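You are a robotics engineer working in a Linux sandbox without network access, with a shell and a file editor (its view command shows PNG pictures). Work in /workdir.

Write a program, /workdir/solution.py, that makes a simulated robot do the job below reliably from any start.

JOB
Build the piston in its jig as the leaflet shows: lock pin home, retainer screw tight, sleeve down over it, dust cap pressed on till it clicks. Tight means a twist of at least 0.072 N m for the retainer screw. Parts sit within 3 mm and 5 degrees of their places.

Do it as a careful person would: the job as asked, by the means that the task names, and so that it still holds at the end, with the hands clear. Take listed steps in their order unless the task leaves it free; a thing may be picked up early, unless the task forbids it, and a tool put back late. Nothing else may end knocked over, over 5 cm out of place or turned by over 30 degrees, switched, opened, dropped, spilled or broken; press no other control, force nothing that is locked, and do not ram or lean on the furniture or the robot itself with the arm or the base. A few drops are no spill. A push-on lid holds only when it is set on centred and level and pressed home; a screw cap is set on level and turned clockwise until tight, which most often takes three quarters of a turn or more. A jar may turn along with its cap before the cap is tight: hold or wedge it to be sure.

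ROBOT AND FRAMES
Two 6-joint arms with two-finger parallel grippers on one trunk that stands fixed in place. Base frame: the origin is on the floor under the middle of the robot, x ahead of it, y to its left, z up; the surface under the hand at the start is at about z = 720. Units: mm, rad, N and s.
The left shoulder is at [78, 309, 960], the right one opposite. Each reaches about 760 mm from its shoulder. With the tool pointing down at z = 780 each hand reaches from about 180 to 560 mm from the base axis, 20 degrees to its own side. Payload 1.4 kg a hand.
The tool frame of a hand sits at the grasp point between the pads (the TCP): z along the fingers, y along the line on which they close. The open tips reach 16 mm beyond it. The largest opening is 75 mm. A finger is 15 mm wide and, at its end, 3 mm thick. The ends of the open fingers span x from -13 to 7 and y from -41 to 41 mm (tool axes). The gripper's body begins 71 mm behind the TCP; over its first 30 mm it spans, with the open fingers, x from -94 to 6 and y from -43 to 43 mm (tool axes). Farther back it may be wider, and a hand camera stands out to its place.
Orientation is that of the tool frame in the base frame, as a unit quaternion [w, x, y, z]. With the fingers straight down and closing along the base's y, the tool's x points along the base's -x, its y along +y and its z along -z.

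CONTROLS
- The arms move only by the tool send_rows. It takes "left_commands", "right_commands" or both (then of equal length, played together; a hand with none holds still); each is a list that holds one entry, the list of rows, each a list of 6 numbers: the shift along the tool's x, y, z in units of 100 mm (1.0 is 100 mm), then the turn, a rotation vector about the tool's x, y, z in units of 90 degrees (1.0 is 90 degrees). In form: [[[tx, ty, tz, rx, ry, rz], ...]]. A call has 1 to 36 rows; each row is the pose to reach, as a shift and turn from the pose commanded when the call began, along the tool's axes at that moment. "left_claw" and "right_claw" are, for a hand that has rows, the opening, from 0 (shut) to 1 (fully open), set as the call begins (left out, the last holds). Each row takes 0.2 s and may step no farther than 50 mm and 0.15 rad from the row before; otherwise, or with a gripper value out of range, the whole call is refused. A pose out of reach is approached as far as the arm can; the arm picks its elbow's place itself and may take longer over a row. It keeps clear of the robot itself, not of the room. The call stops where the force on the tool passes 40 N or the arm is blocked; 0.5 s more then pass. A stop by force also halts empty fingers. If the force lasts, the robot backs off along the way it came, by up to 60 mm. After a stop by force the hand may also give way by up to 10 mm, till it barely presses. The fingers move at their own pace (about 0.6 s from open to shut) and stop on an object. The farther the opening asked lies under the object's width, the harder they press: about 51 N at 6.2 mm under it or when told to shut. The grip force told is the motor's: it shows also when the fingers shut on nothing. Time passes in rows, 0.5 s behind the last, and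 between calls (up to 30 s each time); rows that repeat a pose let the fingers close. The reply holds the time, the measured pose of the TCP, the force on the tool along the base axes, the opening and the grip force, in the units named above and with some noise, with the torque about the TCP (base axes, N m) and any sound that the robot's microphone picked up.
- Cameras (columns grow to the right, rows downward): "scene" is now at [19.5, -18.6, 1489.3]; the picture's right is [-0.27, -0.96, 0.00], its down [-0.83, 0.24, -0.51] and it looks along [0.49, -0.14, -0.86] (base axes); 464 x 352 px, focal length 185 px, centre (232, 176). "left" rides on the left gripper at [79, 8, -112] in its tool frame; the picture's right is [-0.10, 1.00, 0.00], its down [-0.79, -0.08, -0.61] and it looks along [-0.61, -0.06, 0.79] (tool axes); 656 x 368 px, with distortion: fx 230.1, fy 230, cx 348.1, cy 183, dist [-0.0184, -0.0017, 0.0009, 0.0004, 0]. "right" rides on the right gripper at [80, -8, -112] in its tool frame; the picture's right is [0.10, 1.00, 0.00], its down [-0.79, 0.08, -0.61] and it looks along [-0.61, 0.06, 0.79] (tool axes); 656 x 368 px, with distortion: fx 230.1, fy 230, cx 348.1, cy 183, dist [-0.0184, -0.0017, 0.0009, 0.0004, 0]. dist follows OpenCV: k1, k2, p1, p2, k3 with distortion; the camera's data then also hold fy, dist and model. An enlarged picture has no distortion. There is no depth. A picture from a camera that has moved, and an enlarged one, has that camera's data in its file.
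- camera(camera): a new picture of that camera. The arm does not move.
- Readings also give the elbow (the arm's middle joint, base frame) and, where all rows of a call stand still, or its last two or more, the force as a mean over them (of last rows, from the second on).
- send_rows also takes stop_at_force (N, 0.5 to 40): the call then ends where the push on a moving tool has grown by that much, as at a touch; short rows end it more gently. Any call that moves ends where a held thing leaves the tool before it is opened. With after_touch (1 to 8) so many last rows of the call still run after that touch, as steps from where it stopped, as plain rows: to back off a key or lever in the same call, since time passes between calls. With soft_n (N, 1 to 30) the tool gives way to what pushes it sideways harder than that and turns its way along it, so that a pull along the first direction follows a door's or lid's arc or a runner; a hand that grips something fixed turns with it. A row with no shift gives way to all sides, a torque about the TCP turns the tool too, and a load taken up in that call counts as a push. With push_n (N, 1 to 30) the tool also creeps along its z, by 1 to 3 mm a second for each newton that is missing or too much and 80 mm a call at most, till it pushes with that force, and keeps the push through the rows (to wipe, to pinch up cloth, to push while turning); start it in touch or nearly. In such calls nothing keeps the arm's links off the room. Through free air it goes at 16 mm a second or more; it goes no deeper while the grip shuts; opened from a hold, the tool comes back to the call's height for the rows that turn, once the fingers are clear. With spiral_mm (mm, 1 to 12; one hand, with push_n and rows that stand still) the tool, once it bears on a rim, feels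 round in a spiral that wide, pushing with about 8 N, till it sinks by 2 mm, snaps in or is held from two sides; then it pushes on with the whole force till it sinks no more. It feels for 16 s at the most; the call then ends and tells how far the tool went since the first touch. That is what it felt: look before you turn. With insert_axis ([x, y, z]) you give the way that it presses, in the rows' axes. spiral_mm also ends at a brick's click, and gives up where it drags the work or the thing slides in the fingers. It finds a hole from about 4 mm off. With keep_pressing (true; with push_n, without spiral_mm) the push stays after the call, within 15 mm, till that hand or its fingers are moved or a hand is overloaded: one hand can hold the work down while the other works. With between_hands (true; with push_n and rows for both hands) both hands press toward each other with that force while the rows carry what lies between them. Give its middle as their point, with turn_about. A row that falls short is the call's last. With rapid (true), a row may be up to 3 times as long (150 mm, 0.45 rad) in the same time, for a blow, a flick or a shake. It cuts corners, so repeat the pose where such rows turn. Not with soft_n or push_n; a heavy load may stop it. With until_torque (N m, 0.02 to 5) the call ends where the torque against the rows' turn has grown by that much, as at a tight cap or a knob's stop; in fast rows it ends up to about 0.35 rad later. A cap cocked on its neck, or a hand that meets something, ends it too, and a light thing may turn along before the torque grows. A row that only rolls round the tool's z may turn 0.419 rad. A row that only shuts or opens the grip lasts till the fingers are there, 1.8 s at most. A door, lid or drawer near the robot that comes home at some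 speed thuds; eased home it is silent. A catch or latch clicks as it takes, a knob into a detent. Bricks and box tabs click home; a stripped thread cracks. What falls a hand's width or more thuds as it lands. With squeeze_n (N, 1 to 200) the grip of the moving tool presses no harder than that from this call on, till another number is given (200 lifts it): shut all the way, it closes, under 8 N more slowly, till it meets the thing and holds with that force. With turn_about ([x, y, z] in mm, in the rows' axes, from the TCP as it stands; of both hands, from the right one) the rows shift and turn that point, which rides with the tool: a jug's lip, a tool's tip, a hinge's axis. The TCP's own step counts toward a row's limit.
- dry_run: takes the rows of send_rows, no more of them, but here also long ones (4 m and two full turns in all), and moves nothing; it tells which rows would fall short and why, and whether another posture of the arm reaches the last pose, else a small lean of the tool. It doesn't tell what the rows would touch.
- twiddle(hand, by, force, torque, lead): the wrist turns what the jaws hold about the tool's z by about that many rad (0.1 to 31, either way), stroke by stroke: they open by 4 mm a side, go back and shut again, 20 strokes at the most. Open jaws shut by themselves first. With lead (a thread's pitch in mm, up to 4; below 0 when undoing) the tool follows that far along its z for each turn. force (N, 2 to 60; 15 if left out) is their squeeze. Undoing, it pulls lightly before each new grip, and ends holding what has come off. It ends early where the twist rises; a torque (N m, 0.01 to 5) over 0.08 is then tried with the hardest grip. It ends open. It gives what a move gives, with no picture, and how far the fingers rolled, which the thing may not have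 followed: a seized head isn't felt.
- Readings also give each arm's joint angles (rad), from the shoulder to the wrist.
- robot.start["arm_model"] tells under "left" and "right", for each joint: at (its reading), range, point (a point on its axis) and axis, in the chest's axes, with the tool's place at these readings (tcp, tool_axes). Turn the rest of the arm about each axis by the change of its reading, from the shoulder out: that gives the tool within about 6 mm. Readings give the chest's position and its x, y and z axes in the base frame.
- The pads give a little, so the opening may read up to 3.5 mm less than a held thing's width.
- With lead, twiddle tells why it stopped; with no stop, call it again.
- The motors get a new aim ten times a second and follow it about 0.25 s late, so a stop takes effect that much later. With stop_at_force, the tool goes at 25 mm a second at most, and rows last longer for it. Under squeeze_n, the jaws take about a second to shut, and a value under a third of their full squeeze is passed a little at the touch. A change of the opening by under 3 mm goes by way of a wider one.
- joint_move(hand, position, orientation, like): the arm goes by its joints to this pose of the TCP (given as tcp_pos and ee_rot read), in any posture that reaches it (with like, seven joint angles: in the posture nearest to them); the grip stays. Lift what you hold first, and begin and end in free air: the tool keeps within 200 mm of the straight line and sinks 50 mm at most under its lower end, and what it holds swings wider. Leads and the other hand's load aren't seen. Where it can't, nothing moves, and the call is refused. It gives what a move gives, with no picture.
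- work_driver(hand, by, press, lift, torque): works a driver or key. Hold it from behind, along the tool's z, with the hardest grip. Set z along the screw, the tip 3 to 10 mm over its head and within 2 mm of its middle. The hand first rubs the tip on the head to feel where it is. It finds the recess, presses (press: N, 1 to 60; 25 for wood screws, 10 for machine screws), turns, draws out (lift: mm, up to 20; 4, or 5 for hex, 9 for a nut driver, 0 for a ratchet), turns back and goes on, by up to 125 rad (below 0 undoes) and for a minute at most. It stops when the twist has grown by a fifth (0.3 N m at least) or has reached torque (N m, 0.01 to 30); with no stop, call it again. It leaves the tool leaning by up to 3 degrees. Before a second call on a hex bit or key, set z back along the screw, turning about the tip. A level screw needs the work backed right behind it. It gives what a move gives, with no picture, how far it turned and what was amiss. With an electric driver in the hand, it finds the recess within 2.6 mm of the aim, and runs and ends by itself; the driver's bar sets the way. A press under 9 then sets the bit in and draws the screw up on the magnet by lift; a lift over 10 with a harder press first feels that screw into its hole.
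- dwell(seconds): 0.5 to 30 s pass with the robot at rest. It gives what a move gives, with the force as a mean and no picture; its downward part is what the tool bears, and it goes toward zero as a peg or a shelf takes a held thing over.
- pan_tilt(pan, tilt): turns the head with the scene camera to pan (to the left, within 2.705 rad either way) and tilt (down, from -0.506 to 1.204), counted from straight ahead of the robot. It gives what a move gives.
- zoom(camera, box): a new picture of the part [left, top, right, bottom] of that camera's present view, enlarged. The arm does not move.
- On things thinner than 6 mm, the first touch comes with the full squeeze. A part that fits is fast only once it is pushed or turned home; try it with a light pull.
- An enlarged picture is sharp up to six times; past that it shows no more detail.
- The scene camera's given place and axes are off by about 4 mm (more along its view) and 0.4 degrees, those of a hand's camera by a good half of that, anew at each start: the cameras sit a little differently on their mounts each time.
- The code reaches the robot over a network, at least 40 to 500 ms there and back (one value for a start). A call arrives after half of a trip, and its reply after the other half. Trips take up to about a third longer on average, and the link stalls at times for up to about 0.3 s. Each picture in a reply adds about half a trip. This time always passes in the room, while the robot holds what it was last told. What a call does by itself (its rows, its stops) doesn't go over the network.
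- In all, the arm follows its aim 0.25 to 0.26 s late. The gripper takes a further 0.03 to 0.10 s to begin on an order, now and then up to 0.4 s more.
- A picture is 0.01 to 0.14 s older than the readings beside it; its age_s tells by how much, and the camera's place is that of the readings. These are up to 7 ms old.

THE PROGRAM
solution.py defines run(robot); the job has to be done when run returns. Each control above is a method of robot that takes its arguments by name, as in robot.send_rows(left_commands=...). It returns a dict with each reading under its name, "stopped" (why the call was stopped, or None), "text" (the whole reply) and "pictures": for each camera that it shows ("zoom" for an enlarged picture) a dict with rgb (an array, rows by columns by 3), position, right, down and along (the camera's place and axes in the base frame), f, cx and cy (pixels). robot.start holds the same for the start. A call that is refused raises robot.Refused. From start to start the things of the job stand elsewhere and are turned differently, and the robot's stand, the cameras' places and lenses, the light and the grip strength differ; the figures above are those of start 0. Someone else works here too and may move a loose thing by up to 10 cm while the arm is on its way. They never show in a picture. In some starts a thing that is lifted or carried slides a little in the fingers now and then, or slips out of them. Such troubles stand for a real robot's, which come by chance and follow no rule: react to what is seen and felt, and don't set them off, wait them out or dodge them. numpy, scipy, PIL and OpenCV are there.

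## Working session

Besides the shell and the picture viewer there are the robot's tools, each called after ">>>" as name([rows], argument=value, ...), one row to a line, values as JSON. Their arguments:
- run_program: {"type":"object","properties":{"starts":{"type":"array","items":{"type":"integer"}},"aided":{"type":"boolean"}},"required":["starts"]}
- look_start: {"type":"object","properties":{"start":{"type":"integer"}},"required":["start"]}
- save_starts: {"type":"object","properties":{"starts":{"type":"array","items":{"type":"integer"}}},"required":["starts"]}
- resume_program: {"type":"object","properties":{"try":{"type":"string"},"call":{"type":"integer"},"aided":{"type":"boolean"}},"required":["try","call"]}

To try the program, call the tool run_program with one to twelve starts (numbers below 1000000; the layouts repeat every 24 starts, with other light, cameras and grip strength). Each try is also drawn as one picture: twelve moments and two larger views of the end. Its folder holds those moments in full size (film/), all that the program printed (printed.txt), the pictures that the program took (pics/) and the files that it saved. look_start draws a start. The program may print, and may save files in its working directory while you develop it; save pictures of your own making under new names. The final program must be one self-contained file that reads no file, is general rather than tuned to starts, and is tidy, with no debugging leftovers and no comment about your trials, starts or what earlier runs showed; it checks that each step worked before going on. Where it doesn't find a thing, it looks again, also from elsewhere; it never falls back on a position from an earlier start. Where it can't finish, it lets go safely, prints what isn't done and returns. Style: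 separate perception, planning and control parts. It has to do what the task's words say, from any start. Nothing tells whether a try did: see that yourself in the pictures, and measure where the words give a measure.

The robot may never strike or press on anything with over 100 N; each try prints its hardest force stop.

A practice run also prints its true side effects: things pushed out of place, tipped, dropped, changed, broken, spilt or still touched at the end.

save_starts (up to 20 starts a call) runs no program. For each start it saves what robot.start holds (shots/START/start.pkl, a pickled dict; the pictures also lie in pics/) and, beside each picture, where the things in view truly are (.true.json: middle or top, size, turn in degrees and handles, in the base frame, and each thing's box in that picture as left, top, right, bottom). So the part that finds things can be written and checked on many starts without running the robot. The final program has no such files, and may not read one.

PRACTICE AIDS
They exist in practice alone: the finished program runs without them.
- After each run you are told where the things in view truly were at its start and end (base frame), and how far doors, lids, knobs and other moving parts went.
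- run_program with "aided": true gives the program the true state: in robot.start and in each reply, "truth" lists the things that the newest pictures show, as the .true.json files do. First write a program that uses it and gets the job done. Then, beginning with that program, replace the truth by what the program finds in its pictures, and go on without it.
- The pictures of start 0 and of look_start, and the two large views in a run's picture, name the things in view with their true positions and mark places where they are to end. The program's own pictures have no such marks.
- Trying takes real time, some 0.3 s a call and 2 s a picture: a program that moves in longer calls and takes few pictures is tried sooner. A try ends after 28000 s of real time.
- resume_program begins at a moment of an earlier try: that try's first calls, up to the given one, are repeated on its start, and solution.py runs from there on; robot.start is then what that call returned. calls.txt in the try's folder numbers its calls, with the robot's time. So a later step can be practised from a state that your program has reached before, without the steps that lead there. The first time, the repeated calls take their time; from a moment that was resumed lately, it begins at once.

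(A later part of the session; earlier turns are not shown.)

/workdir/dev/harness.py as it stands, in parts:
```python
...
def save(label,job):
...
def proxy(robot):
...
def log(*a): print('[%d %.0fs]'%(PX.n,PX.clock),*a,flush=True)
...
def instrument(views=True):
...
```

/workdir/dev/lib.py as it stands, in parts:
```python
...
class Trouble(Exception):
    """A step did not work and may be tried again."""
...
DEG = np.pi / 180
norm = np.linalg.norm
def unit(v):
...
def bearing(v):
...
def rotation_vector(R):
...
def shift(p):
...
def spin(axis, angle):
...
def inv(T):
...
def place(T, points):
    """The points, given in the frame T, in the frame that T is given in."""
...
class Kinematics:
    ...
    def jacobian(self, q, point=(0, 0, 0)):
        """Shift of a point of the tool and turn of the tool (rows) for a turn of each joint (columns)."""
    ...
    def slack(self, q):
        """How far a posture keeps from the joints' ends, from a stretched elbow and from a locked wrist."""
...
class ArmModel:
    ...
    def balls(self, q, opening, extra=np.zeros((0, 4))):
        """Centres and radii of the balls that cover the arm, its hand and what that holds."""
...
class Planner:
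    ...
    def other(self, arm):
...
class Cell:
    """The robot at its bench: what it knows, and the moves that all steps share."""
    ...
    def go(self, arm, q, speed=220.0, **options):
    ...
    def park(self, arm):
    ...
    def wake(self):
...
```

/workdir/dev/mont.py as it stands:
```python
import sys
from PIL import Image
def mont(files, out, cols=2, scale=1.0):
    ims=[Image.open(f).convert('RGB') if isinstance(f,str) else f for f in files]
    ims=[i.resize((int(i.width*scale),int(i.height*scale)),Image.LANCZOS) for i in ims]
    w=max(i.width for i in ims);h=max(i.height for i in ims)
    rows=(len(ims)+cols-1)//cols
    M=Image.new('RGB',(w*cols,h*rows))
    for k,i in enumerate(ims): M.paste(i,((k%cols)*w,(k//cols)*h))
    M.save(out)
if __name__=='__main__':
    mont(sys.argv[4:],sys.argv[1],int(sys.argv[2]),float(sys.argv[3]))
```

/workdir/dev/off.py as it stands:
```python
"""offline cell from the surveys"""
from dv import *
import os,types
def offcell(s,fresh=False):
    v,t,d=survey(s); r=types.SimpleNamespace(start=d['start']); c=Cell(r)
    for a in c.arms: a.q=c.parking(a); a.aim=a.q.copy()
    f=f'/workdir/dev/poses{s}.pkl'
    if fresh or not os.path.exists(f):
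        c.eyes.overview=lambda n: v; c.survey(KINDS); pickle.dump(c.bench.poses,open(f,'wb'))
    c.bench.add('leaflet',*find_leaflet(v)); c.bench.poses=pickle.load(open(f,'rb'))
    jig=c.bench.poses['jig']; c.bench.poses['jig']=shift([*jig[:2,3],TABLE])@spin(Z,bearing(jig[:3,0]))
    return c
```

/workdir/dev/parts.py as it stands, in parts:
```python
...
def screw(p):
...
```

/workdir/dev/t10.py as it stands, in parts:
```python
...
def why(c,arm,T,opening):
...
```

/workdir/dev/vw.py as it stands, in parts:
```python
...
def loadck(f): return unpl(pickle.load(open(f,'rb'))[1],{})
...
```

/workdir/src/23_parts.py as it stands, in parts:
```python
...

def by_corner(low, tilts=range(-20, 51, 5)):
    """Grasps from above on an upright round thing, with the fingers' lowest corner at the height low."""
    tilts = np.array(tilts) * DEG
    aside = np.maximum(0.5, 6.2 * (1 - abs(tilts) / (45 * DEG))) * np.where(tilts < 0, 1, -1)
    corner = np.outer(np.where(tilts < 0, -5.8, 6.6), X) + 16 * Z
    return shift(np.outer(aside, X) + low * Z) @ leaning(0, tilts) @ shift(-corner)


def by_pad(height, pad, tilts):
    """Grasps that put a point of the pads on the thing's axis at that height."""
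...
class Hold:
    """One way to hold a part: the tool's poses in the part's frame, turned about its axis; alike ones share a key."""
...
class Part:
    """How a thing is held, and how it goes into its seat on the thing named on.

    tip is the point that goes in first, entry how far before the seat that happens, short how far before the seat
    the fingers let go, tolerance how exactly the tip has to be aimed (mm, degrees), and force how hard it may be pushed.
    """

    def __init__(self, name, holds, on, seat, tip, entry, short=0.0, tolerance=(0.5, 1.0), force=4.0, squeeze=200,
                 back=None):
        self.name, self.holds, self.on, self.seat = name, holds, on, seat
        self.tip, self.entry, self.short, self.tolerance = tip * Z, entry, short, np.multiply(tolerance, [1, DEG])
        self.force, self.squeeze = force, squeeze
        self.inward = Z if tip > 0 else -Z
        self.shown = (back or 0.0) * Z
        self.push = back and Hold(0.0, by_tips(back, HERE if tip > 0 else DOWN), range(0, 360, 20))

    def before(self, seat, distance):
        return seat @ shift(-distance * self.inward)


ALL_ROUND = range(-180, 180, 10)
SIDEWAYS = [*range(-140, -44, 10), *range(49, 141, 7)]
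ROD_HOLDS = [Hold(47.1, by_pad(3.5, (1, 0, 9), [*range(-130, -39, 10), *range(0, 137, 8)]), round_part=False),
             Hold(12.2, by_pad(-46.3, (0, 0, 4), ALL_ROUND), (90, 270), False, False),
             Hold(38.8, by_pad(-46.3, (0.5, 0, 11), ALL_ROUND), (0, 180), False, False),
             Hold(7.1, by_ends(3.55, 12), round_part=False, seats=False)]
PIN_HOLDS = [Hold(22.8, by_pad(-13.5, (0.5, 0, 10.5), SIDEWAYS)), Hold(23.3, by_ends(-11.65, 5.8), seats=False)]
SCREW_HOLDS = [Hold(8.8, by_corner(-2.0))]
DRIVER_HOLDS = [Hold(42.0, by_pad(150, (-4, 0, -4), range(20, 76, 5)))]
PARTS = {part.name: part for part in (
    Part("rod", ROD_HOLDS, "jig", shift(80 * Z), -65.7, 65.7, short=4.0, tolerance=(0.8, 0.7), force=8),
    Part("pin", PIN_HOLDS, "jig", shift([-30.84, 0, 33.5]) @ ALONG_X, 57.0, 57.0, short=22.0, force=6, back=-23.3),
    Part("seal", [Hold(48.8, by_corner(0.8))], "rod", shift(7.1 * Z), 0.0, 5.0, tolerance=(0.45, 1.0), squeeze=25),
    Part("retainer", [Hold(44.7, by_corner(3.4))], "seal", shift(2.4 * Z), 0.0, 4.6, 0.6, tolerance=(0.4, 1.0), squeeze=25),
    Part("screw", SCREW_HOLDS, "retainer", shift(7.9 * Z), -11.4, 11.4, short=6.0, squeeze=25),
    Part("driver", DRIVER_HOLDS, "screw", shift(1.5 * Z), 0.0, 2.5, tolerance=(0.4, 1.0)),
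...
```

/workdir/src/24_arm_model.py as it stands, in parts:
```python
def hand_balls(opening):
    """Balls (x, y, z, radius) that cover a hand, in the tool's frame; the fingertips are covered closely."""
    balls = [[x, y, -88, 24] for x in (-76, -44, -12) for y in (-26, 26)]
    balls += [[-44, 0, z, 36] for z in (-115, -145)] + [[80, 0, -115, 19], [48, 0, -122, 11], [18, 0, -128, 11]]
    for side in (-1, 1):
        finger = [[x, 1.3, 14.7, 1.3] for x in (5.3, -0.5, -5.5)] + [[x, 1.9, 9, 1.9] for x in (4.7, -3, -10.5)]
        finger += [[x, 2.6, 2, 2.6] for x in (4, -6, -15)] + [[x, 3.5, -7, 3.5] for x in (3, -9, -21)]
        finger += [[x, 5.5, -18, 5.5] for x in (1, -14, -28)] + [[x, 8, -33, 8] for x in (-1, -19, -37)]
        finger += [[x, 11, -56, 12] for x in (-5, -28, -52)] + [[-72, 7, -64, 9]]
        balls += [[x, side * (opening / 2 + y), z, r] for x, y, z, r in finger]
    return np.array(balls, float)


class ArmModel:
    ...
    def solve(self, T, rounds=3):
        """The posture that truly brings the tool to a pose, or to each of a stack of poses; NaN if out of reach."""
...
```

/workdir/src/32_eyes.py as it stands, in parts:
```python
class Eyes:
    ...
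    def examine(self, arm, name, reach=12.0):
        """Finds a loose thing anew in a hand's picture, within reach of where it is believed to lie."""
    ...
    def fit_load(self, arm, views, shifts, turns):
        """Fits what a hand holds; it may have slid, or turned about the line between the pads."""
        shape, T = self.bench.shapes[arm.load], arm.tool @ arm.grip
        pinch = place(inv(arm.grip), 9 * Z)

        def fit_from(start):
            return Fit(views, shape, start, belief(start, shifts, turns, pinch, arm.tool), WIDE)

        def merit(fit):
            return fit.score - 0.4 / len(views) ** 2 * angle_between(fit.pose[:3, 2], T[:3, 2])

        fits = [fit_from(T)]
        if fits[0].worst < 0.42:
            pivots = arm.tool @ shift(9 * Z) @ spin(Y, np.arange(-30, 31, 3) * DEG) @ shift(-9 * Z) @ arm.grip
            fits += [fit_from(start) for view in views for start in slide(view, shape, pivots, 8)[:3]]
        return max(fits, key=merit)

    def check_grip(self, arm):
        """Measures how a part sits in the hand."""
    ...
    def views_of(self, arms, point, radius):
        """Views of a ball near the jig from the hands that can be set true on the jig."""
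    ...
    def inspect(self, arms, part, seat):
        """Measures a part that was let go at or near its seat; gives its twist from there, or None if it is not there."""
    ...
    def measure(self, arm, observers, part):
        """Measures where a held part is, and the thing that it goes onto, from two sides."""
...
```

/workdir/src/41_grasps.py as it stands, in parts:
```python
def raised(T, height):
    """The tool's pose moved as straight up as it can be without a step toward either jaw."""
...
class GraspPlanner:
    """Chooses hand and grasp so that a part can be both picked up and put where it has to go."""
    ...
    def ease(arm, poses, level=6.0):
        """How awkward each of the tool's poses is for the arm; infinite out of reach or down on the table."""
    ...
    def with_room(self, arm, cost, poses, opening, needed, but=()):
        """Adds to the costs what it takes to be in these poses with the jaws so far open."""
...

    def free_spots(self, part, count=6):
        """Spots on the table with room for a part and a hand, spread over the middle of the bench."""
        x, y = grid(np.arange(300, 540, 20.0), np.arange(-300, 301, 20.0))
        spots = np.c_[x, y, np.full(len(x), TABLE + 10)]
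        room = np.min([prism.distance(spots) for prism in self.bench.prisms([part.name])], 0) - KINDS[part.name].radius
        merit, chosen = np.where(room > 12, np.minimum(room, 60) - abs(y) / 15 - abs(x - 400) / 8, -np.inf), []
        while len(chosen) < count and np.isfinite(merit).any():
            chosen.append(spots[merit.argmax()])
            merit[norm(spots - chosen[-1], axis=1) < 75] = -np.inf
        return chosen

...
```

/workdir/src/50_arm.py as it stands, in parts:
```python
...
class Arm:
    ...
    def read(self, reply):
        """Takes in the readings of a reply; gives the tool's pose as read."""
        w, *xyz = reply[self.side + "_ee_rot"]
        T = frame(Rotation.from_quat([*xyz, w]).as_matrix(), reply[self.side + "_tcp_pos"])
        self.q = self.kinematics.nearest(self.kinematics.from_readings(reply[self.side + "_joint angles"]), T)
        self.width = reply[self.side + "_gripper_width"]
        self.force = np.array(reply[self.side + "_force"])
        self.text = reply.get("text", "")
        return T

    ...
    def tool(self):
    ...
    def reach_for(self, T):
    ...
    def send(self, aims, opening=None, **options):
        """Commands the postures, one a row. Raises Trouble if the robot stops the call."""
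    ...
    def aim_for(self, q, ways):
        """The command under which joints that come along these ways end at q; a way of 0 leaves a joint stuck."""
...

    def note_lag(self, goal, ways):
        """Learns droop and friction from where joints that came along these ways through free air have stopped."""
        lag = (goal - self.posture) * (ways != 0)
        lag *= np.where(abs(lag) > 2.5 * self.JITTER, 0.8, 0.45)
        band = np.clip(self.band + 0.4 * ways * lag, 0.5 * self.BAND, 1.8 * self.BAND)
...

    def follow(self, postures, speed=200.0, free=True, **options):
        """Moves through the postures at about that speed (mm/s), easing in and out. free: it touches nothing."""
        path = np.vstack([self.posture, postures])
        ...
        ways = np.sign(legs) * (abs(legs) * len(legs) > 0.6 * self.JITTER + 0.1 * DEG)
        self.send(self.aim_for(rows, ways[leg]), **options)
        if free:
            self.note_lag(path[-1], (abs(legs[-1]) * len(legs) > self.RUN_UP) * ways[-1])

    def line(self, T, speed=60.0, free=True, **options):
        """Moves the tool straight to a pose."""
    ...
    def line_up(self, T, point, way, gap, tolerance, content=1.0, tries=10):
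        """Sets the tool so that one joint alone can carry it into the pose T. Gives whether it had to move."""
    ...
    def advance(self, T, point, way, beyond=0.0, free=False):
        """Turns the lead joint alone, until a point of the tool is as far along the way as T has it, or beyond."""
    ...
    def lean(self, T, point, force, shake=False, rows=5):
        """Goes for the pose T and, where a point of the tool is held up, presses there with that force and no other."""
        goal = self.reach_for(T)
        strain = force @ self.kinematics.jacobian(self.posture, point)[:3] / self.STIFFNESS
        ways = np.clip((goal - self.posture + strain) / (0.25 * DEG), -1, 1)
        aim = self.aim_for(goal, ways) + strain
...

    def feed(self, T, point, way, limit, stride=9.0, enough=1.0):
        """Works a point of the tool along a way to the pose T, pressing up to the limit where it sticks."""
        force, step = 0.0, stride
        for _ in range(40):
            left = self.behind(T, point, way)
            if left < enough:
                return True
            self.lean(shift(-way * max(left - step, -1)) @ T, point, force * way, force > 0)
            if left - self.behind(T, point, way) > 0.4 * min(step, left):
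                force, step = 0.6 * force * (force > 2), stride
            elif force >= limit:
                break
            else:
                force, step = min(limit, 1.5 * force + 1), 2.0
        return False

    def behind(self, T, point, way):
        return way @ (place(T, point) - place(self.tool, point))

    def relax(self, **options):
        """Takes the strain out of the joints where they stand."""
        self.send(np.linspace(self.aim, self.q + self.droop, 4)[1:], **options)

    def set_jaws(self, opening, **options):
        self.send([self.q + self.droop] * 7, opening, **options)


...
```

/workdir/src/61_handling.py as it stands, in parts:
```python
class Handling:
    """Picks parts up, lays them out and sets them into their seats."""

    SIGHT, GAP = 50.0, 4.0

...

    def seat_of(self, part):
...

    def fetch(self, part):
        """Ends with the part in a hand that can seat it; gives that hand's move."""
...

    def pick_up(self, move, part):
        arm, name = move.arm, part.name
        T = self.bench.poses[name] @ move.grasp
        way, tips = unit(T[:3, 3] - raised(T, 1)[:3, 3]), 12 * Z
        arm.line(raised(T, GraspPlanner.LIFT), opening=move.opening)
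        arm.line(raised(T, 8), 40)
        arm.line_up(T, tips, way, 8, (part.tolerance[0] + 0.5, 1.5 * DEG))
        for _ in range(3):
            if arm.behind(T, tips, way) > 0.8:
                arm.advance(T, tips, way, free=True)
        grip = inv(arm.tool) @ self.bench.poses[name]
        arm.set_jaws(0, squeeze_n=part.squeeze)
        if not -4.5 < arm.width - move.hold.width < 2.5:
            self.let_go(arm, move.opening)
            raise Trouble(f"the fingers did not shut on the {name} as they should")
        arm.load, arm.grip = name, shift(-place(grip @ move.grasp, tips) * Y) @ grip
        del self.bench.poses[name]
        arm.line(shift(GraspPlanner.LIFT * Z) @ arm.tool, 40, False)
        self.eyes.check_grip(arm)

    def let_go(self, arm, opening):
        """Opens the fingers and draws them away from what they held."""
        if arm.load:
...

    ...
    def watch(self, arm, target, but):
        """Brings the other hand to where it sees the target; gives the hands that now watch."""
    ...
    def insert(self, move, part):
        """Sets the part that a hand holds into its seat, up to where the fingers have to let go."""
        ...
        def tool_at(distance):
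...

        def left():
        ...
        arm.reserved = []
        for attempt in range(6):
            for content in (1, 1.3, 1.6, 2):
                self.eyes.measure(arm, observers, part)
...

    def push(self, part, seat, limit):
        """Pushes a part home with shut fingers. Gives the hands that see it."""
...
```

```bash
cd /workdir; python3 - <<'E'
def sub(f,*pairs):
    s=open(f).read()
    for a,b in pairs:
        assert s.count(a)==1,(f,a,s.count(a)); s=s.replace(a,b)
    open(f,'w').write(s)
open('dev/ed.py','w').write('''def sub(f,*pairs):
    f='/workdir/'+f; s=open(f).read()
    for a,b in pairs:
        assert s.count(a)==1,(f,a,s.count(a)); s=s.replace(a,b)
    open(f,'w').write(s)
def cut(f,start,end,new):
    """replace from the text start up to (not including) the text end; end None = end of file"""
    f='/workdir/'+f; s=open(f).read(); assert s.count(start)==1,(start,s.count(start)); i=s.index(start); j=len(s) if end is None else s.index(end,i+1)
    open(f,'w').write(s[:i]+new+s[j:])
''')
E
cd dev; python3 - <<'E'
from ed import *
sub('src/23_parts.py',
 ('''    tip is the point that goes in first, entry how far before the seat that happens, short how far before the seat
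    the fingers let go, tolerance how exactly the tip has to be aimed (mm, degrees), and force how hard it may be pushed.
''','''    tip is the point that goes in first, entry how far before the seat that happens, short how far before the seat
    the fingers let go, tolerance how exactly the tip has to be aimed (mm, degrees), and force how hard it may be pushed.
    ledge is the height over the seat of what lies under the fingertips, and back the place of the end that is pushed.
'''),
 ("                 back=None):","                 ledge=-99.0, back=None):"),
 ("self.force, self.squeeze = force, squeeze","self.force, self.squeeze, self.ledge = force, squeeze, ledge"),
 ('''        return seat @ shift(-distance * self.inward)
''','''        return seat @ shift(-distance * self.inward)

    def let_go_at(self, grip):
        """How far before the seat the fingers have to let go, with the part held like that."""
        return max(self.short, self.ledge + 0.5 - place(inv(grip), CORNERS)[:, 2].min())
'''),
 ('''def by_corner(low''','''CORNERS = np.array([[-5.8, 0, 16], [6.6, 0, 16]])


def by_corner(low'''),
 ("    corner = np.outer(np.where(tilts < 0, -5.8, 6.6), X) + 16 * Z\n","    corner = CORNERS[(tilts >= 0).astype(int)]\n"),
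 ("Hold(48.8, by_corner(0.8))], \"rod\", shift(7.1 * Z), 0.0, 5.0,","Hold(48.6, by_corner(1.0))], \"rod\", shift(7.0 * Z), 0.0, 4.9,"),
 ('''Hold(44.7, by_corner(3.4))], "seal", shift(2.4 * Z), 0.0, 4.6, 0.6, tolerance=(0.4, 1.0), squeeze=25),''','''Hold(44.2, by_corner(3.0))], "seal", shift(2.35 * Z), 0.0, 4.55, tolerance=(0.45, 1.0), squeeze=25,
         ledge=4.55),'''),
 ('''shift(7.9 * Z), -11.4, 11.4, short=6.0, squeeze=25),''','''shift(7.8 * Z), -11.4, 11.4, short=6.0, squeeze=25, ledge=0.0),'''),
 ("Hold(22.8,","Hold(22.5,"),("shift(80 * Z), -65.7, 65.7","shift(80 * Z), -66.0, 66.0"),
 ("by_pad(-46.3, (0, 0, 4)","by_pad(-46.4, (0, 0, 4)"),("Hold(38.8, by_pad(-46.3,","Hold(39.2, by_pad(-46.4,"))
sub('src/24_arm_model.py',("[[80, 0, -115, 19], [48, 0, -122, 11], [18, 0, -128, 11]]","[[80, 0, -115, 25], [48, 0, -122, 16], [18, 0, -128, 16]]"),("[[x, y, -88, 24] for","[[x, y, -88, 26] for"))
sub('src/32_eyes.py',("if fits[0].worst < 0.42:","if fits[0].worst < 0.42 or len(views) == 1:"))
cut('src/50_arm.py','    def feed(','    def behind(','''    def feed(self, T, point, way, limit, stride=9.0, enough=1.0):
        """Works a point of the tool along a way to the pose T. Where it sticks, it is pressed and urged onto the axis."""
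        least, stuck, aside = self.behind(T, point, way), 0, np.zeros(3)
        forces = [0, 1, 2, 2, 2, *np.geomspace(3, limit, 2 + round(limit / 5)), limit]
        for _ in range(45):
            if least < enough or stuck == len(forces):
                break
            force = min(forces[stuck], limit)
            self.lean(shift(-way * max(least - (2 if stuck else stride), -1)) @ T, point, force * way + aside, stuck > 1)
            off = place(T, point) - place(self.tool, point)
            if way @ off < least - 1.5:
                least, stuck, aside = way @ off, max(stuck - 2, 0), 0.3 * aside
            elif way @ off < enough:
                return True
            else:
                stuck += 1
                aside = aside + 0.3 * (off - way * (way @ off)) * (stuck > 1)
                aside *= min(1, 0.8 * max(force, 1) / max(norm(aside), 1e-6))
        return least < enough

    def twist_felt(self, point, ways):
        """The twist about the upright through a point of the tool that the joints bear beyond their friction (N m)."""
        J = self.kinematics.jacobian(self.posture, point)[[0, 1, 2, 5]] / self.STIFFNESS / self.JITTER
        return np.linalg.lstsq(J.T, (self.aim - self.q - self.droop - ways * self.band) / self.JITTER, rcond=None)[0][3] / 1000

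''')
sub('src/50_arm.py',
 ('''    def follow(self, postures, speed=200.0, free=True, **options):
        """Moves through the postures at about that speed (mm/s), easing in and out. free: it touches nothing."""''','''    def follow(self, postures, speed=200.0, free=True, press=np.zeros(3), **options):
        """Moves through the postures at about that speed (mm/s), easing in and out; gives the joints' last ways.

        free says that it touches nothing; press is a force that the fingertips keep up on the way.
        """'''),
 ('''        self.send(self.aim_for(rows, ways[leg]), **options)
''','''        strain = np.array([self.strain(q, 14 * Z, press) for q in rows]) if press.any() else 0
        self.send(self.aim_for(rows, ways[leg]) + strain, **options)
'''),
 ('''> self.RUN_UP) * ways[-1])
''','''> self.RUN_UP) * ways[-1])
        return ways[-1]
'''),
 ('''    def note_lag(''','''    def strain(self, q, point, force):
        """By how much the joints give way when a point of the tool presses with that force."""
        return force @ self.kinematics.jacobian(q, point)[:3] / self.STIFFNESS

    def note_lag('''),
 ("        strain = force @ self.kinematics.jacobian(self.posture, point)[:3] / self.STIFFNESS\n","        strain = self.strain(self.posture, point, force)\n"),
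 ('''        self.force = np.array(reply[self.side + "_force"])
''','''        self.force = np.array(reply[self.side + "_force"])
        self.moment = np.array(reply[self.side + "_moment"])
'''))
cut('src/41_grasps.py','    def free_spots(','    def free_spots(' and '        """Spots on','''    def choose_stroke(self, seat):
        """The hand, and its poses along the longest clockwise stroke that it can easily make about the screw."""
        headings, best = np.arange(180, -181, -10) * DEG, (-np.inf, None, None)
        for arm in self.planner.arms:
            toward = bearing(seat[:3, 3] - arm.kinematics.base)
            for grasp in TURNING:
                poses = shift(seat[:3, 3]) @ spin(Z, toward + headings) @ grasp
                cost = self.with_room(arm, self.ease(arm, poses), shift(3 * Z) @ poses, 22, 2, ["screw"])
                for a, b in itertools.combinations(range(len(poses)), 2):
                    if 3 <= b - a <= 15 and min(b - a, 13) / 2 - cost[a:b + 1].max() > best[0]:
                        best = min(b - a, 13) / 2 - cost[a:b + 1].max(), arm, poses[a:b + 1]
        if best[1] is None:
            raise Trouble("no hand can turn the screw")
        return best[1:]

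    def free_spots(self, part, count=6):
''')
sub('src/23_parts.py',("DRIVER_HOLDS =","TURNING = by_corner(0.0, range(10, 56, 5))\nDRIVER_HOLDS ="))
cut('src/61_handling.py','    def pick_up(','    def let_go(','''    def pick_up(self, move, part):
        arm, name, tips = move.arm, part.name, 12 * Z
        arm.line(raised(self.bench.poses[name] @ move.grasp, GraspPlanner.LIFT), opening=move.opening)
        arm.line(raised(self.bench.poses[name] @ move.grasp, 12), 40)
        self.eyes.examine(arm, name, 5.0)
        T = self.bench.poses[name] @ move.grasp
        way = unit(T[:3, 3] - raised(T, 1)[:3, 3])
        arm.line_up(T, tips, way, 9, (part.tolerance[0] + 0.5, 1.5 * DEG))
        for _ in range(3):
            if arm.behind(T, tips, way) > 0.8:
                arm.advance(T, tips, way, -0.3, free=True)
        arm.set_jaws(0, squeeze_n=part.squeeze)
        if not -4.5 < arm.width - move.hold.width < 2.5:
            self.let_go(arm, move.opening)
            raise Trouble(f"the fingers did not shut on the {name} as they should")
        grip = inv(arm.tool) @ self.bench.poses.pop(name)
        arm.load, arm.grip = name, shift(-place(grip @ move.grasp, tips) * Y) @ grip
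        arm.line(shift(GraspPlanner.LIFT * Z) @ arm.tool, 40, False)
        self.eyes.check_grip(arm)

''')
cut('src/61_handling.py','        for attempt in range(6):\n','    def push(','''        for _ in range(6):
            for content in (1, 1.3, 1.6, 2):
                self.eyes.measure(arm, observers, part)
                tip, short = place(arm.grip, part.tip), part.let_go_at(arm.grip)
                if not arm.line_up(tool_at(max(part.entry - 0.7, short)), tip, way, self.GAP, part.tolerance, content):
                    break
            started = max(part.entry - 2, short + 1)
            for beyond in (1.0, 3.0):
                if left() > started:
                    arm.advance(tool_at(max(part.entry - 4, short)), tip, way, beyond)
            if left() < started:
                arm.feed(tool_at(short), tip, way, part.force)
                arm.relax()
                self.eyes.measure(arm, observers, part)
                if left() < short + part.slack:
                    return observers
            if left() < part.entry - 4:
                arm.feed(tool_at(part.entry - 4), tip, -way, part.force, enough=3.0)
            arm.relax()
            arm.line(tool_at(part.entry + self.GAP + 4), 30, False)
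        raise Trouble(f"the {part.name} does not go in")

''')
sub('src/61_handling.py',("SIGHT, GAP = 50.0, 4.0","SIGHT, GAP = 50.0, 5.5"))
sub('src/23_parts.py',("        self.inward = Z if","        self.slack = 1.5 + entry / 30\n        self.inward = Z if"))
open('/workdir/src/61_handling.py','a').write('''
    def tighten(self, seat, squeeze=25, strokes=45):
        """Turns the screw home with the fingertips, stroke by stroke; they slide on its head before harm is done."""
        arm, poses = self.cell.grasps.choose_stroke(seat)
        tips, opening, twists = place(inv(poses[0]), seat[:3, 3]), 21.0, []
        self.cell.park(self.planner.other(arm))
        arm.set_jaws(opening)
        self.cell.go(arm, arm.reach_for(shift(25 * Z) @ poses[0]), 150)
        self.eyes.views_of([arm], seat[:3, 3], 20)
        arm.line(shift(5 * Z) @ poses[0], 40)
        for stroke in range(strokes):
            arm.line_up(poses[0], tips, -Z, 4, (1.5, 3 * DEG))
            arm.advance(poses[0], tips, -Z, 0.5)
            arm.set_jaws(0, squeeze_n=squeeze)
            ways = arm.follow(arm.reach_for(poses), 220, False, press=-2 * Z)
            twists.append(-arm.twist_felt(tips, ways))
            log('stroke', stroke, 'twist %.3f' % twists[-1], 'Mz %.3f' % (arm.moment + np.cross(-arm.tool[:3, :3] @ tips / 1000, arm.force))[2], 'F', arm.force, 'w', arm.width, 'off', place(arm.tool, tips) - seat[:3, 3], 'turn', rotation_vector(arm.tool[:3, :3] @ poses[-1][:3, :3].T) / DEG)
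            arm.set_jaws(opening)
            if stroke > 3 and twists[-1] - np.median(twists) > 0.1:
                break
            arm.follow(arm.reach_for(shift(4 * Z) @ poses[::-1]), 280)
        arm.line(shift(30 * Z) @ arm.tool, 40, False)
        return [arm]
''')
E
cat > e2.py <<'E'
def build(c,h,n):
    p=PARTS[n]; m=h.fetch(p); save('has_'+n,c); obs=h.insert(m,p); save('in_'+n,c)
    h.let_go(m.arm,m.hold.width+10); arms=[m.arm]+obs
    off=c.eyes.inspect(arms,p,m.goal)
    if p.push: save('set_'+n,c); arms=h.push(p,m.goal,15); off=c.eyes.inspect(arms,p,m.goal)
    if n!='pin': c.bench.poses[n]=m.goal@shift(off[:3]*[1,1,n=='screw'])
    save(n,c)
def run(robot):
    c=Cell(proxy(robot)); instrument(); c.wake(); save('woken',c); h=Handling(c)
    for n in ('rod','pin','seal','retainer','screw'): build(c,h,n)
    s=c.bench.poses['screw']; seat=shift([*s[:2,3],h.seat_of(PARTS['screw'])[2,3]])
    arms=h.tighten(seat,strokes=32); save('tight',c); c.bench.poses['screw']=seat
    c.eyes.inspect(arms+h.watch(arms[0],seat[:3,3],['screw','retainer']),PARTS['screw'],seat)
E
cd ..; python3 build.py dev/harness.py dev/e2.py; cd dev; cat > t15.py <<'E'
from off import *
for s in (0,1,2,3,4,6,10):
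    c=offcell(s); j=c.bench.poses['jig']; 
    for n in ('rod','pin','seal','retainer'): c.bench.poses[n]=c.bench.poses[PARTS[n].on]@PARTS[n].seat
    seat=c.bench.poses['retainer']@PARTS['screw'].seat
    t=time.time(); arm,P=c.grasps.choose_stroke(seat); q=arm.model.solve(P)
    print(s,arm.side,len(P),'tilt',np.arccos(-P[0][2,2])/DEG,'\n',q[[0,len(P)//2,-1]]/DEG,arm.kinematics.slack(q).min(),time.time()-t)
E
python3 t15.py
```

```text
2216 lines
0 right 14 tilt 19.999999999999993 
 [[ 15.31  51.18 -26.9  -30.76  19.05  70.97]
 [ 17.35  43.98 -13.03 -51.17   0.    -0.  ]
 [ 19.24  49.25 -23.24 -35.85 -17.61 -60.39]] 0.5019737856852393 0.2156076431274414
1 right 14 tilt 30.000000000000004 
 [[  6.11  54.83 -31.98 -36.78  27.02  61.58]
 [ 12.03  43.88 -10.29 -63.47  -5.51  -9.58]
 [ 16.22  59.86 -41.77 -26.56 -29.03 -73.06]] 0.42870964392386646 0.16239333152770996
2 right 14 tilt 14.999999999999995 
 [[ 19.06  41.47  -9.75 -36.94  14.14  69.66]
 [ 19.36  38.55  -4.21 -49.49   0.     0.  ]
 [ 19.63  40.72  -8.37 -39.99 -13.02 -59.41]] 0.6097481627633863 0.22652602195739746
3 left 14 tilt 30.000000000000004 
 [[-33.98  58.93 -40.   -27.39  29.03  73.09]
 [-28.73  43.06  -8.75 -64.64  -0.    -0.  ]
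 [-23.82  54.08 -30.58 -37.42 -27.03 -61.6 ]] 0.44320680304066573 0.2285783290863037
4 right 14 tilt 25.000000000000004 
 [[ 19.65  53.14 -29.72 -35.34  22.28  61.08]
 [ 23.75  44.92 -13.6  -56.2   -4.52  -9.72]
 [ 26.7   56.55 -36.29 -27.82 -24.01 -72.06]] 0.45061391761992 0.22427845001220703
6 right 14 tilt 14.999999999999995 
 [[ 24.86  45.96 -17.63 -33.54  14.13  69.64]
 [ 25.14  42.77 -11.5  -46.42   0.     0.  ]
 [ 25.4   45.14 -16.09 -36.69 -13.02 -59.39]] 0.5505204123970631 0.25075769424438477
10 right 14 tilt 25.000000000000004 
 [[ 32.19  54.15 -31.62 -34.46  22.28  61.06]
 [ 36.27  45.7  -15.03 -55.56  -4.52  -9.72]
 [ 39.2   57.71 -38.51 -26.77 -24.01 -72.04]] 0.4323581022683698 0.2841944694519043
```

>>> run_program(starts=[0])

```text
start 0: the program crashed; ended at 211 s after 68 calls; force stops 0; side effects: none; picture: runs/023_start0/film.png
truly, at the start (base frame, mm): piston rod middle [392.0, -110.0, 741.0], turned 134.0 degrees; lock pin middle [450.0, 129.0, 729.0], turned -172.0 degrees; cup seal middle [421.0, -346.0, 745.0], turned -57.0 degrees; cup retainer middle [465.0, -413.0, 745.0], turned -57.0 degrees; flanged sleeve middle [620.0, 140.0, 746.0], turned -94.0 degrees; retainer screw middle [528.0, -54.0, 728.0], turned 20.0 degrees; dust cap middle [557.0, 221.0, 730.0], turned 96.0 degrees; white seal board middle [435.0, -367.0, 733.0], turned -57.0 degrees; electric cross screwdriver middle [599.0, -400.0, 879.0], turned -90.0 degrees; way bar (green end pushed in: it drives in; red: o middle [594.0, -400.0, 828.0], slid to 5.0 (shut -5.0, open 5.0); piston fork middle [580.0, 50.0, 758.0], turned -90.0 degrees
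truly, at the end (base frame, mm): piston rod middle [424.0, -105.0, 736.0], turned -149.0 degrees; lock pin middle [450.0, 129.0, 729.0], turned -172.0 degrees; cup seal middle [421.0, -346.0, 745.0], turned -57.0 degrees; cup retainer middle [465.0, -413.0, 745.0], turned -57.0 degrees; flanged sleeve middle [620.0, 140.0, 746.0], turned -94.0 degrees; retainer screw middle [528.0, -54.0, 728.0], turned 20.0 degrees; dust cap middle [557.0, 221.0, 730.0], turned 96.0 degrees; piston fork middle [580.0, 50.0, 758.0], turned -90.0 degrees; white seal board middle [435.0, -367.0, 733.0], turned -57.0 degrees; electric cross screwdriver middle [599.0, -400.0, 879.0], turned -90.0 degrees
truly, parts that move: way bar (green end pushed in: it drives in; red: o slides from -5 (shut) to 5 (open) mm: 5 at the start, 5 to 5 on the way, 5 at the end; electric cross screwdriver shaft turns from 0 (shut) to 360 (open) degrees: -0 at the start, -0 to -0 on the way, -0 at the end
== checkpoint woken call 47 t 162 cpu 48
[47 162s] choose rod right hold 0 seat cost 4.5 spare 17 tilt -46 slope 2 | tilt 40 slope 0
[49 170s] examine rod right True moved [-1.34 -1.33  0.  ] turn [-1.09  1.75 -0.33] dz 1.7 scores [0.59]
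[50 173s] line r off [-1.3  -2.19  0.12] rot [-0.55 -0.   -0.01]
[51 175s] line r off [0.28 0.85 0.19] rot [ 0.   -0.16 -0.02]
[52 175s] examine rod right True moved [-0.46 -1.05  0.  ] turn [-1.09  1.34 -0.33] dz -0.2 scores [0.51 0.49 0.22 0.3  0.31]
[54 182s] line r off [3.53 5.89 6.57] rot [ 0.15 -2.08  0.5 ]
[55 184s] line r off [3.05 5.41 6.23] rot [ 0.31 -1.99  0.29]
[56 185s] line r off [2.9  4.48 5.57] rot [-0.02 -1.82  0.49]
[58 189s] line r off [-5.11 -5.13 -9.79] rot [ 0.09  2.65 -0.8 ]
[59 191s] line r off [-5.13 -2.57 -8.15] rot [-0.34  1.66 -0.04]
[61 196s] line_up True lead 1 miss [ 0.78  0.71 -0.3   0.21 -0.1  -0.17]
[62 198s] advance (-0.3,) off [ 0.05 -0.19  3.21] rot [ 0.02 -0.09  0.3 ]
[63 200s] advance (-0.3,) off [-0.25 -0.12  3.11] rot [ 0.06 -0.16  0.23]
[64 202s] advance (-0.3,) off [-0.63 -0.25  3.46] rot [-0.04 -0.7   0.06]
[65 205s] jaws r 0 -> 0.0
[67 208s] jaws r 65.1 -> 64.4
[68 211s] line r off [-2.31 -3.72 -1.97] rot [-1.07  0.46  0.08]
Traceback (most recent call last):
  File "solution.py", line 2213, in run
    for n in ('rod','pin','seal','retainer','screw'): build(c,h,n)
                                                      ~~~~~^^^^^^^
  File "solution.py", line 2205, in build
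    p=PARTS[n]; m=h.fetch(p); save('has_'+n,c); obs=h.insert(m,p); save('in_'+n,c)
                  ~~~~~~~^^^
  File "solution.py", line 1944, in fetch
    self.pick_up(move, part)
    ~~~~~~~~~~~~^^^^^^^^^^^^
  File "solution.py", line 1982, in pick_up
    raise Trouble(f"the fingers did not shut on the {name} as they should")
<run_path>.Trouble: the fingers did not shut on the rod as they should
```

```bash
cd /workdir/dev; python3 vw.py 023 '*' -c 2 -s 1; cp /tmp/a.png /tmp/b.png; ls ../runs/023_start0/film; cat t10.py
```

```text
001_c49_ex_rod_r.pkl 002_c52_ex_rod_r.pkl 00_0s.png
01_22s.png
02_38s.png
03_55s.png
04_73s.png
05_89s.png
06_111s.png
07_129s.png
08_148s.png
09_173s.png
10_194s.png
11_211s.png
from off import *
def why(c,arm,T,opening):
    b=c.bench; q=arm.model.solve(T)
    if np.isnan(q).any(): return 'nan'
    C,R=arm.model.balls(q,opening); D={k:min((pr.moved(Tk).distance(C)-R)[3:].min() for pr in b.shapes[k].prisms) for k,Tk in b.poses.items()}; D['table']=(C[:,2]-R-720).min(); D['room']=min((pr.distance(C)-R)[3:].min() for pr in ROOM)
    k=min(D,key=D.get); return '%s %.1f'%(k,D[k])
if __name__=='__main__':
  for s,n in ((4,'rod'),(7,'pin')):
    c=offcell(s); v,t,d=survey(s); g=GraspPlanner(c.planner); b=c.bench; p=PARTS[n]; T=b.poses[n]
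    print(s,n,T[:3,3],T[:3,2],T[:3,0],'jig',b.poses['jig'][:3,3])
    for arm in c.arms:
      for h in p.holds:
        P=T@h.grasps; e=g.ease(arm,P); ok=np.isfinite(e)
        if not ok.any(): continue
        q=arm.model.solve(P[ok]); cl=c.planner.clearance(arm,q,h.width+7,alone=True); 
        for i in np.argsort(-cl)[:4]:
            t=P[ok][i]
            print('  ',arm.side,h.width,ok.sum(),'tilt %d'%(np.arccos(-t[2,2])/DEG),'slope %d'%(np.arcsin(t[2,1])/DEG),[why(c,arm,shift(z*Z)@t,h.width+7) for z in (0,9,30)],why(c,arm,t,h.width))
```

View /tmp/b.png

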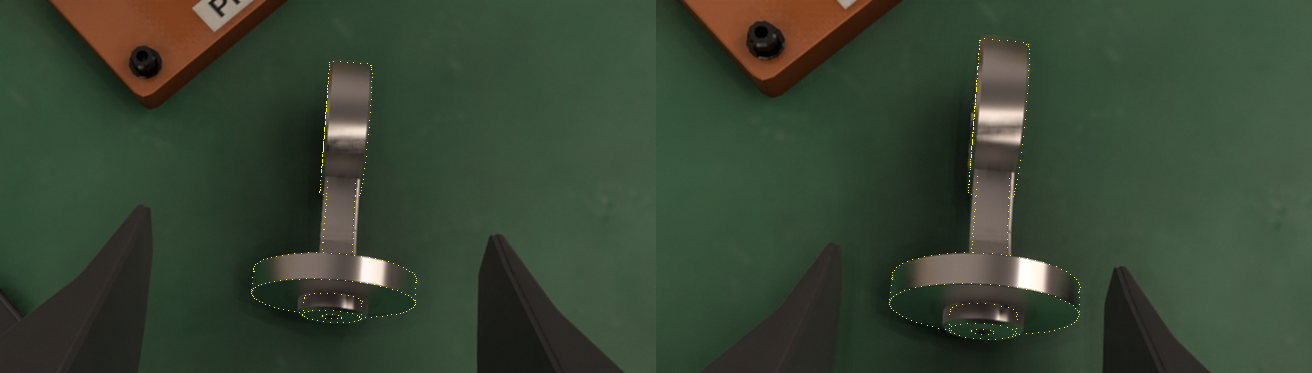

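View /workdir/runs/023_start0/film.png

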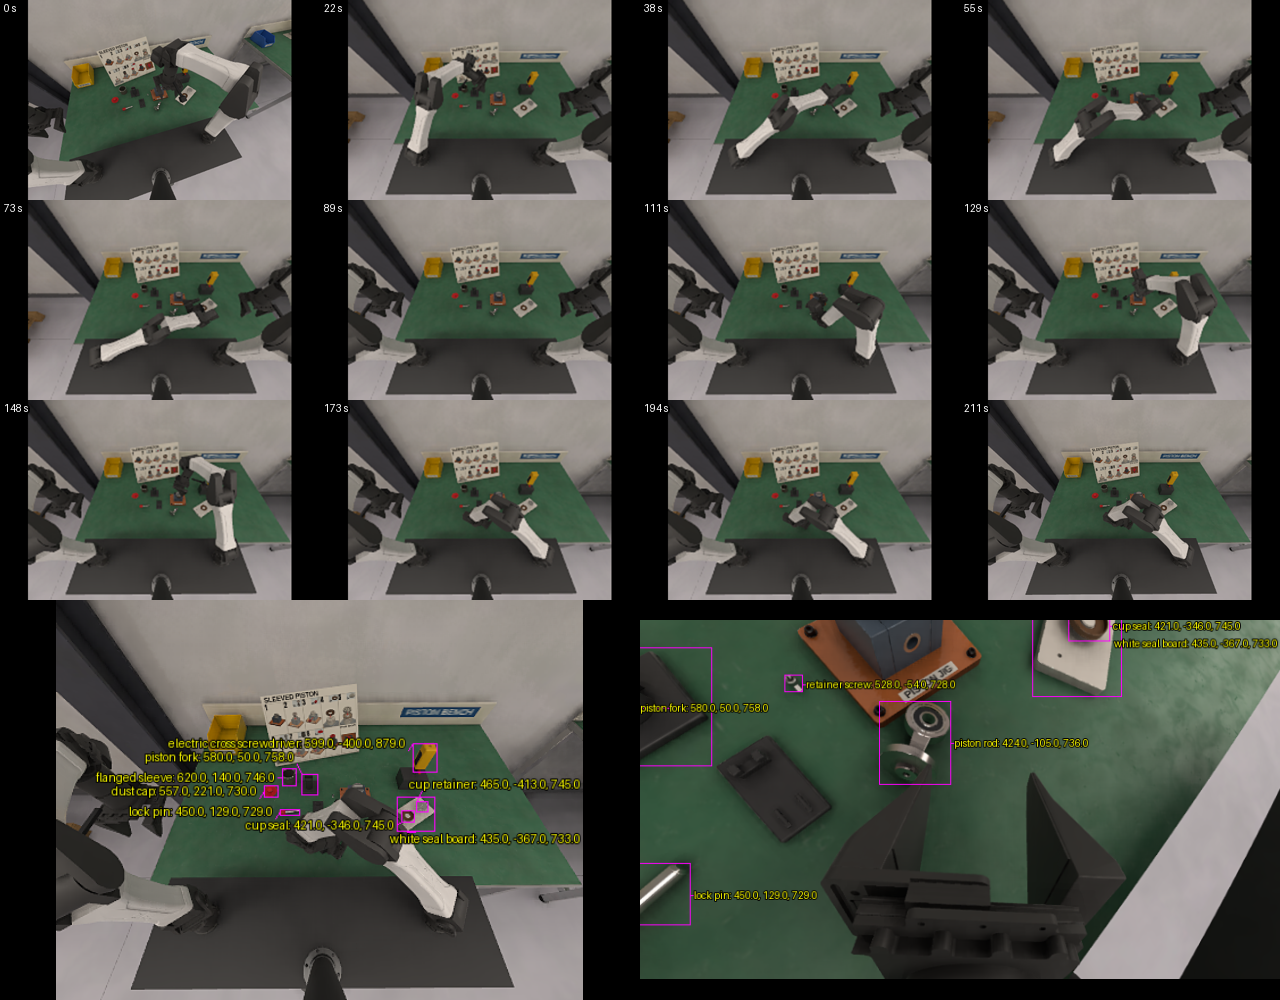

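```bash
cd /workdir/dev; cat > lg.py <<'E'
from dv import *
import sys
rows=[l.split() for l in open(glob.glob(f'/workdir/runs/{sys.argv[1]}*/lag.txt')[0])]
for i,r in list(enumerate(rows))[int(sys.argv[2]):int(sys.argv[3]) if len(sys.argv)>3 else None]:
    q,aim,ways,err,droop,band=np.array(r[2:],float).reshape(6,6)
    print(i,r[0][0],r[1][:3],ways.astype(int),'q',q/DEG,'strain',(aim-q)/DEG,'err',err/DEG)
E
python3 lg.py 023 -17; cat > t16.py <<'E'
from vw import *
from t10 import why
c=loadck('/workdir/runs/023_start0/ck_woken.pkl'); arm=c.arms[1]
rows=[l.split() for l in open(glob.glob(f'/workdir/runs/023*/lag.txt')[0])]
for r in rows[-14:]:
    q=np.array(r[2:8],float); T=arm.model.tool(q); C,R=arm.model.balls(q,65); i=(C[:,2]-R).argmin()
    print(r[1],T[:3,3],why(c,arm,T,65),'lowest ball',i,place(inv(T),C[i]),C[i],R[i])
print({k:v[:3,3].round() for k,v in c.bench.poses.items()})
E
python3 t16.py; python3 -c "
from PIL import Image
im=Image.open('/workdir/runs/023_start0/film/10_194s.png'); print(im.size); w,h=im.size; im.crop((w*.3,h*.35,w*.75,h*.8)).resize((1100,830),Image.LANCZOS).save('/tmp/a.png')"
```

```text
16 r fol [ 1 -1  1 -1 -1  1] q [ 32.44  11.92  35.46 -70.17 -11.8   82.68] strain [ 0.41 -1.21  0.8  -1.   -1.03  0.6 ] err [ 0.12  0.13  0.32  0.01 -0.34 -0.41]
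17 r fol [-1 -1 -1  1  1 -1] q [-32.69   0.83  10.96 -12.35   0.41  32.53] strain [-0.41 -0.92 -0.75  0.65  0.66 -0.66] err [-0.14  0.36  0.07  0.05 -0.32  0.06]
18 r fol [ 1  1 -1 -1 -1  1] q [ 56.2   50.51   6.73 -43.18 -45.07  72.52] strain [ 0.26  1.18 -0.44 -0.34 -1.32  0.64] err [-0.07 -0.14  0.34  0.67 -0.45 -0.04]
19 r fol [ 0  1 -1  1  0  0] q [ 55.68  54.51   4.93 -42.07 -44.78  72.39] strain [-0.38  1.26 -0.87  0.5   1.06  0.15] err [-0.05  0.   -0.35 -0.22  0.29  0.17]
20 r fol [ 0  1 -1 -1  0  0] q [ 55.72  57.53   3.69 -44.39 -44.6   72.37] strain [-0.08  1.13 -0.52 -0.64  0.88  0.13] err [-0.06 -0.13  0.27 -0.15  0.11  0.15]
21 r nud [0 1 1 0 0 1] q [ 55.91  57.55   2.48 -44.68 -45.63  73.23] strain [-0.24  2.01  0.81  0.2   0.77  0.17] err [-0.23  0.81  0.16  0.17  1.   -0.49]
22 r fol [ 0  1 -1  1  1  0] q [ 55.93  58.39   1.03 -43.41 -45.59  71.9 ] strain [-0.77  2.01  0.05  0.76  2.4  -0.38] err [-0.43  0.17  0.71  0.15  1.63  0.4 ]
23 r fol [0 0 1 0 1 0] q [ 55.89  58.34   1.11 -43.39 -45.38  71.89] strain [-1.01  0.75  1.46  0.19  3.5   0.85] err [-0.4   0.23  0.63  0.12  1.42  0.58]
24 r fol [0 0 0 0 1 0] q [ 55.86  58.4    1.29 -43.47 -45.48  72.19] strain [-1.22  2.08  1.78  0.28  4.73  0.87] err [-0.37  0.16  0.45  0.21  1.52  0.28]
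25 r nud [1 0 1 0 1 1] q [ 55.09  58.3    2.7  -43.46 -41.61  72.51] strain [0.27 0.62 0.67 0.05 2.16 0.77] err [ 0.69  0.1  -0.78 -0.02 -2.27  0.16]
26 r fol [ 1  0 -1  0 -1  0] q [ 55.42  59.21   1.91 -42.78 -41.85  72.6 ] strain [ 0.5   1.22 -0.18 -0.41 -0.56  0.01] err [ 0.37 -0.7  -0.18 -0.48 -2.29 -0.13]
27 r fol [ 0 -1  0  0 -1  0] q [ 55.94  59.11   2.02 -43.17 -42.94  72.6 ] strain [ 0.28 -1.63  0.08 -0.64 -1.31  0.01] err [-0.14 -0.76 -0.29 -0.09 -1.21 -0.12]
28 r nud [ 0  1  0 -1  1  1] q [ 55.89  59.18   2.01 -43.59 -44.    72.83] strain [ 0.08  1.09  0.37 -0.55  0.94  0.31] err [ 0.05 -0.7   0.01 -0.   -0.33 -0.38]
29 r nud [0 1 0 0 0 1] q [ 55.88  58.39   2.25 -43.45 -44.06  72.69] strain [ 0.05  1.23  0.13 -0.07  0.07  0.34] err [ 0.01 -0.01 -0.24 -0.14  0.06 -0.04]
30 r adv [0 1 0 0 0 0] q [ 55.81  59.31   2.39 -43.49 -44.09  72.82] strain [ 0.1   1.8   0.22  0.11  0.05 -0.19] err [ 0.07  0.57 -0.14  0.05  0.04 -0.13]
31 r adv [0 1 0 0 0 0] q [ 55.85  59.33   2.39 -43.49 -44.09  72.67] strain [-0.01  2.17  0.36  0.06  0.01  0.09] err [-0.04  0.48 -0.   -0.01  0.    0.15]
32 r adv [0 1 0 0 0 0] q [ 55.99  59.49   2.34 -43.4  -44.51  72.09] strain [-0.11  2.39  0.42 -0.02  0.43  0.53] err [-0.14  0.32  0.05 -0.09  0.42  0.59]
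follow [368.82 -92.11 777.38] rod 10.1 lowest ball 10 [-76. -26. -88.] [307.23   9.67 783.96] 26.0
follow [370.41 -89.1  759.44] rod 7.5 lowest ball 11 [-76.  26. -88.] [271.29 -23.39 766.68] 26.0
nudge [376.15 -81.46 764.34] rod 1.3 lowest ball 11 [-76.  26. -88.] [275.76 -17.51 769.72] 26.0
follow [376.52 -80.24 763.3 ] rod -0.1 lowest ball 11 [-76.  26. -88.] [277.14 -14.71 768.36] 26.0
follow [376.12 -80.64 762.94] rod 0.5 lowest ball 11 [-76.  26. -88.] [276.85 -14.98 768.42] 26.0
follow [375.98 -81.57 762.3 ] rod 1.2 lowest ball 11 [-76.  26. -88.] [276.5  -16.22 767.68] 26.0
nudge [368.25 -90.73 750.36] rod 4.6 lowest ball 23 [ -5.5 -33.8  14.7] [396.92 -72.43 735.12] 1.3
follow [367.15 -89.42 747.69] rod 4.6 lowest ball 23 [ -5.5 -33.8  14.7] [395.6  -71.13 732.04] 1.3
follow [367.46 -86.35 750.31] rod 7.0 lowest ball 10 [-76. -26. -88.] [306.16  15.39 759.68] 26.0
nudge [370.08 -86.17 752.14] rod 8.8 lowest ball 10 [-76. -26. -88.] [308.    15.23 759.81] 26.0
nudge [370.73 -85.4  756.73] rod 7.8 lowest ball 10 [-76. -26. -88.] [308.77  16.06 764.69] 26.0
advance [368.87 -89.21 750.87] rod 6.1 lowest ball 10 [-76. -26. -88.] [306.94  12.34 757.85] 26.0
advance [368.57 -89.15 750.77] rod 6.0 lowest ball 10 [-76. -26. -88.] [306.75  12.47 757.76] 26.0
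advance [368.12 -89.26 751.05] rod 5.6 lowest ball 10 [-76. -26. -88.] [306.55  12.55 757.27] 26.0
{'leaflet': array([763.,   6., 720.]), 'jig': array([ 526., -154.,  720.]), 'stand': array([ 609., -406.,  721.]), 'driver': array([ 608., -406.,  738.]), 'board': array([ 442., -374.,  720.]), 'fork': array([586.,  47., 720.]), 'rest': array([471.,   6., 720.]), 'cap': array([561., 219., 720.]), 'sleeve': array([625., 139., 720.]), 'seal': array([ 429., -353.,  742.]), 'retainer': array([ 474., -410.,  741.]), 'pin': array([451., 143., 732.]), 'rod': array([378., -95., 743.]), 'screw': array([534., -58., 732.])}
(640, 400)
```

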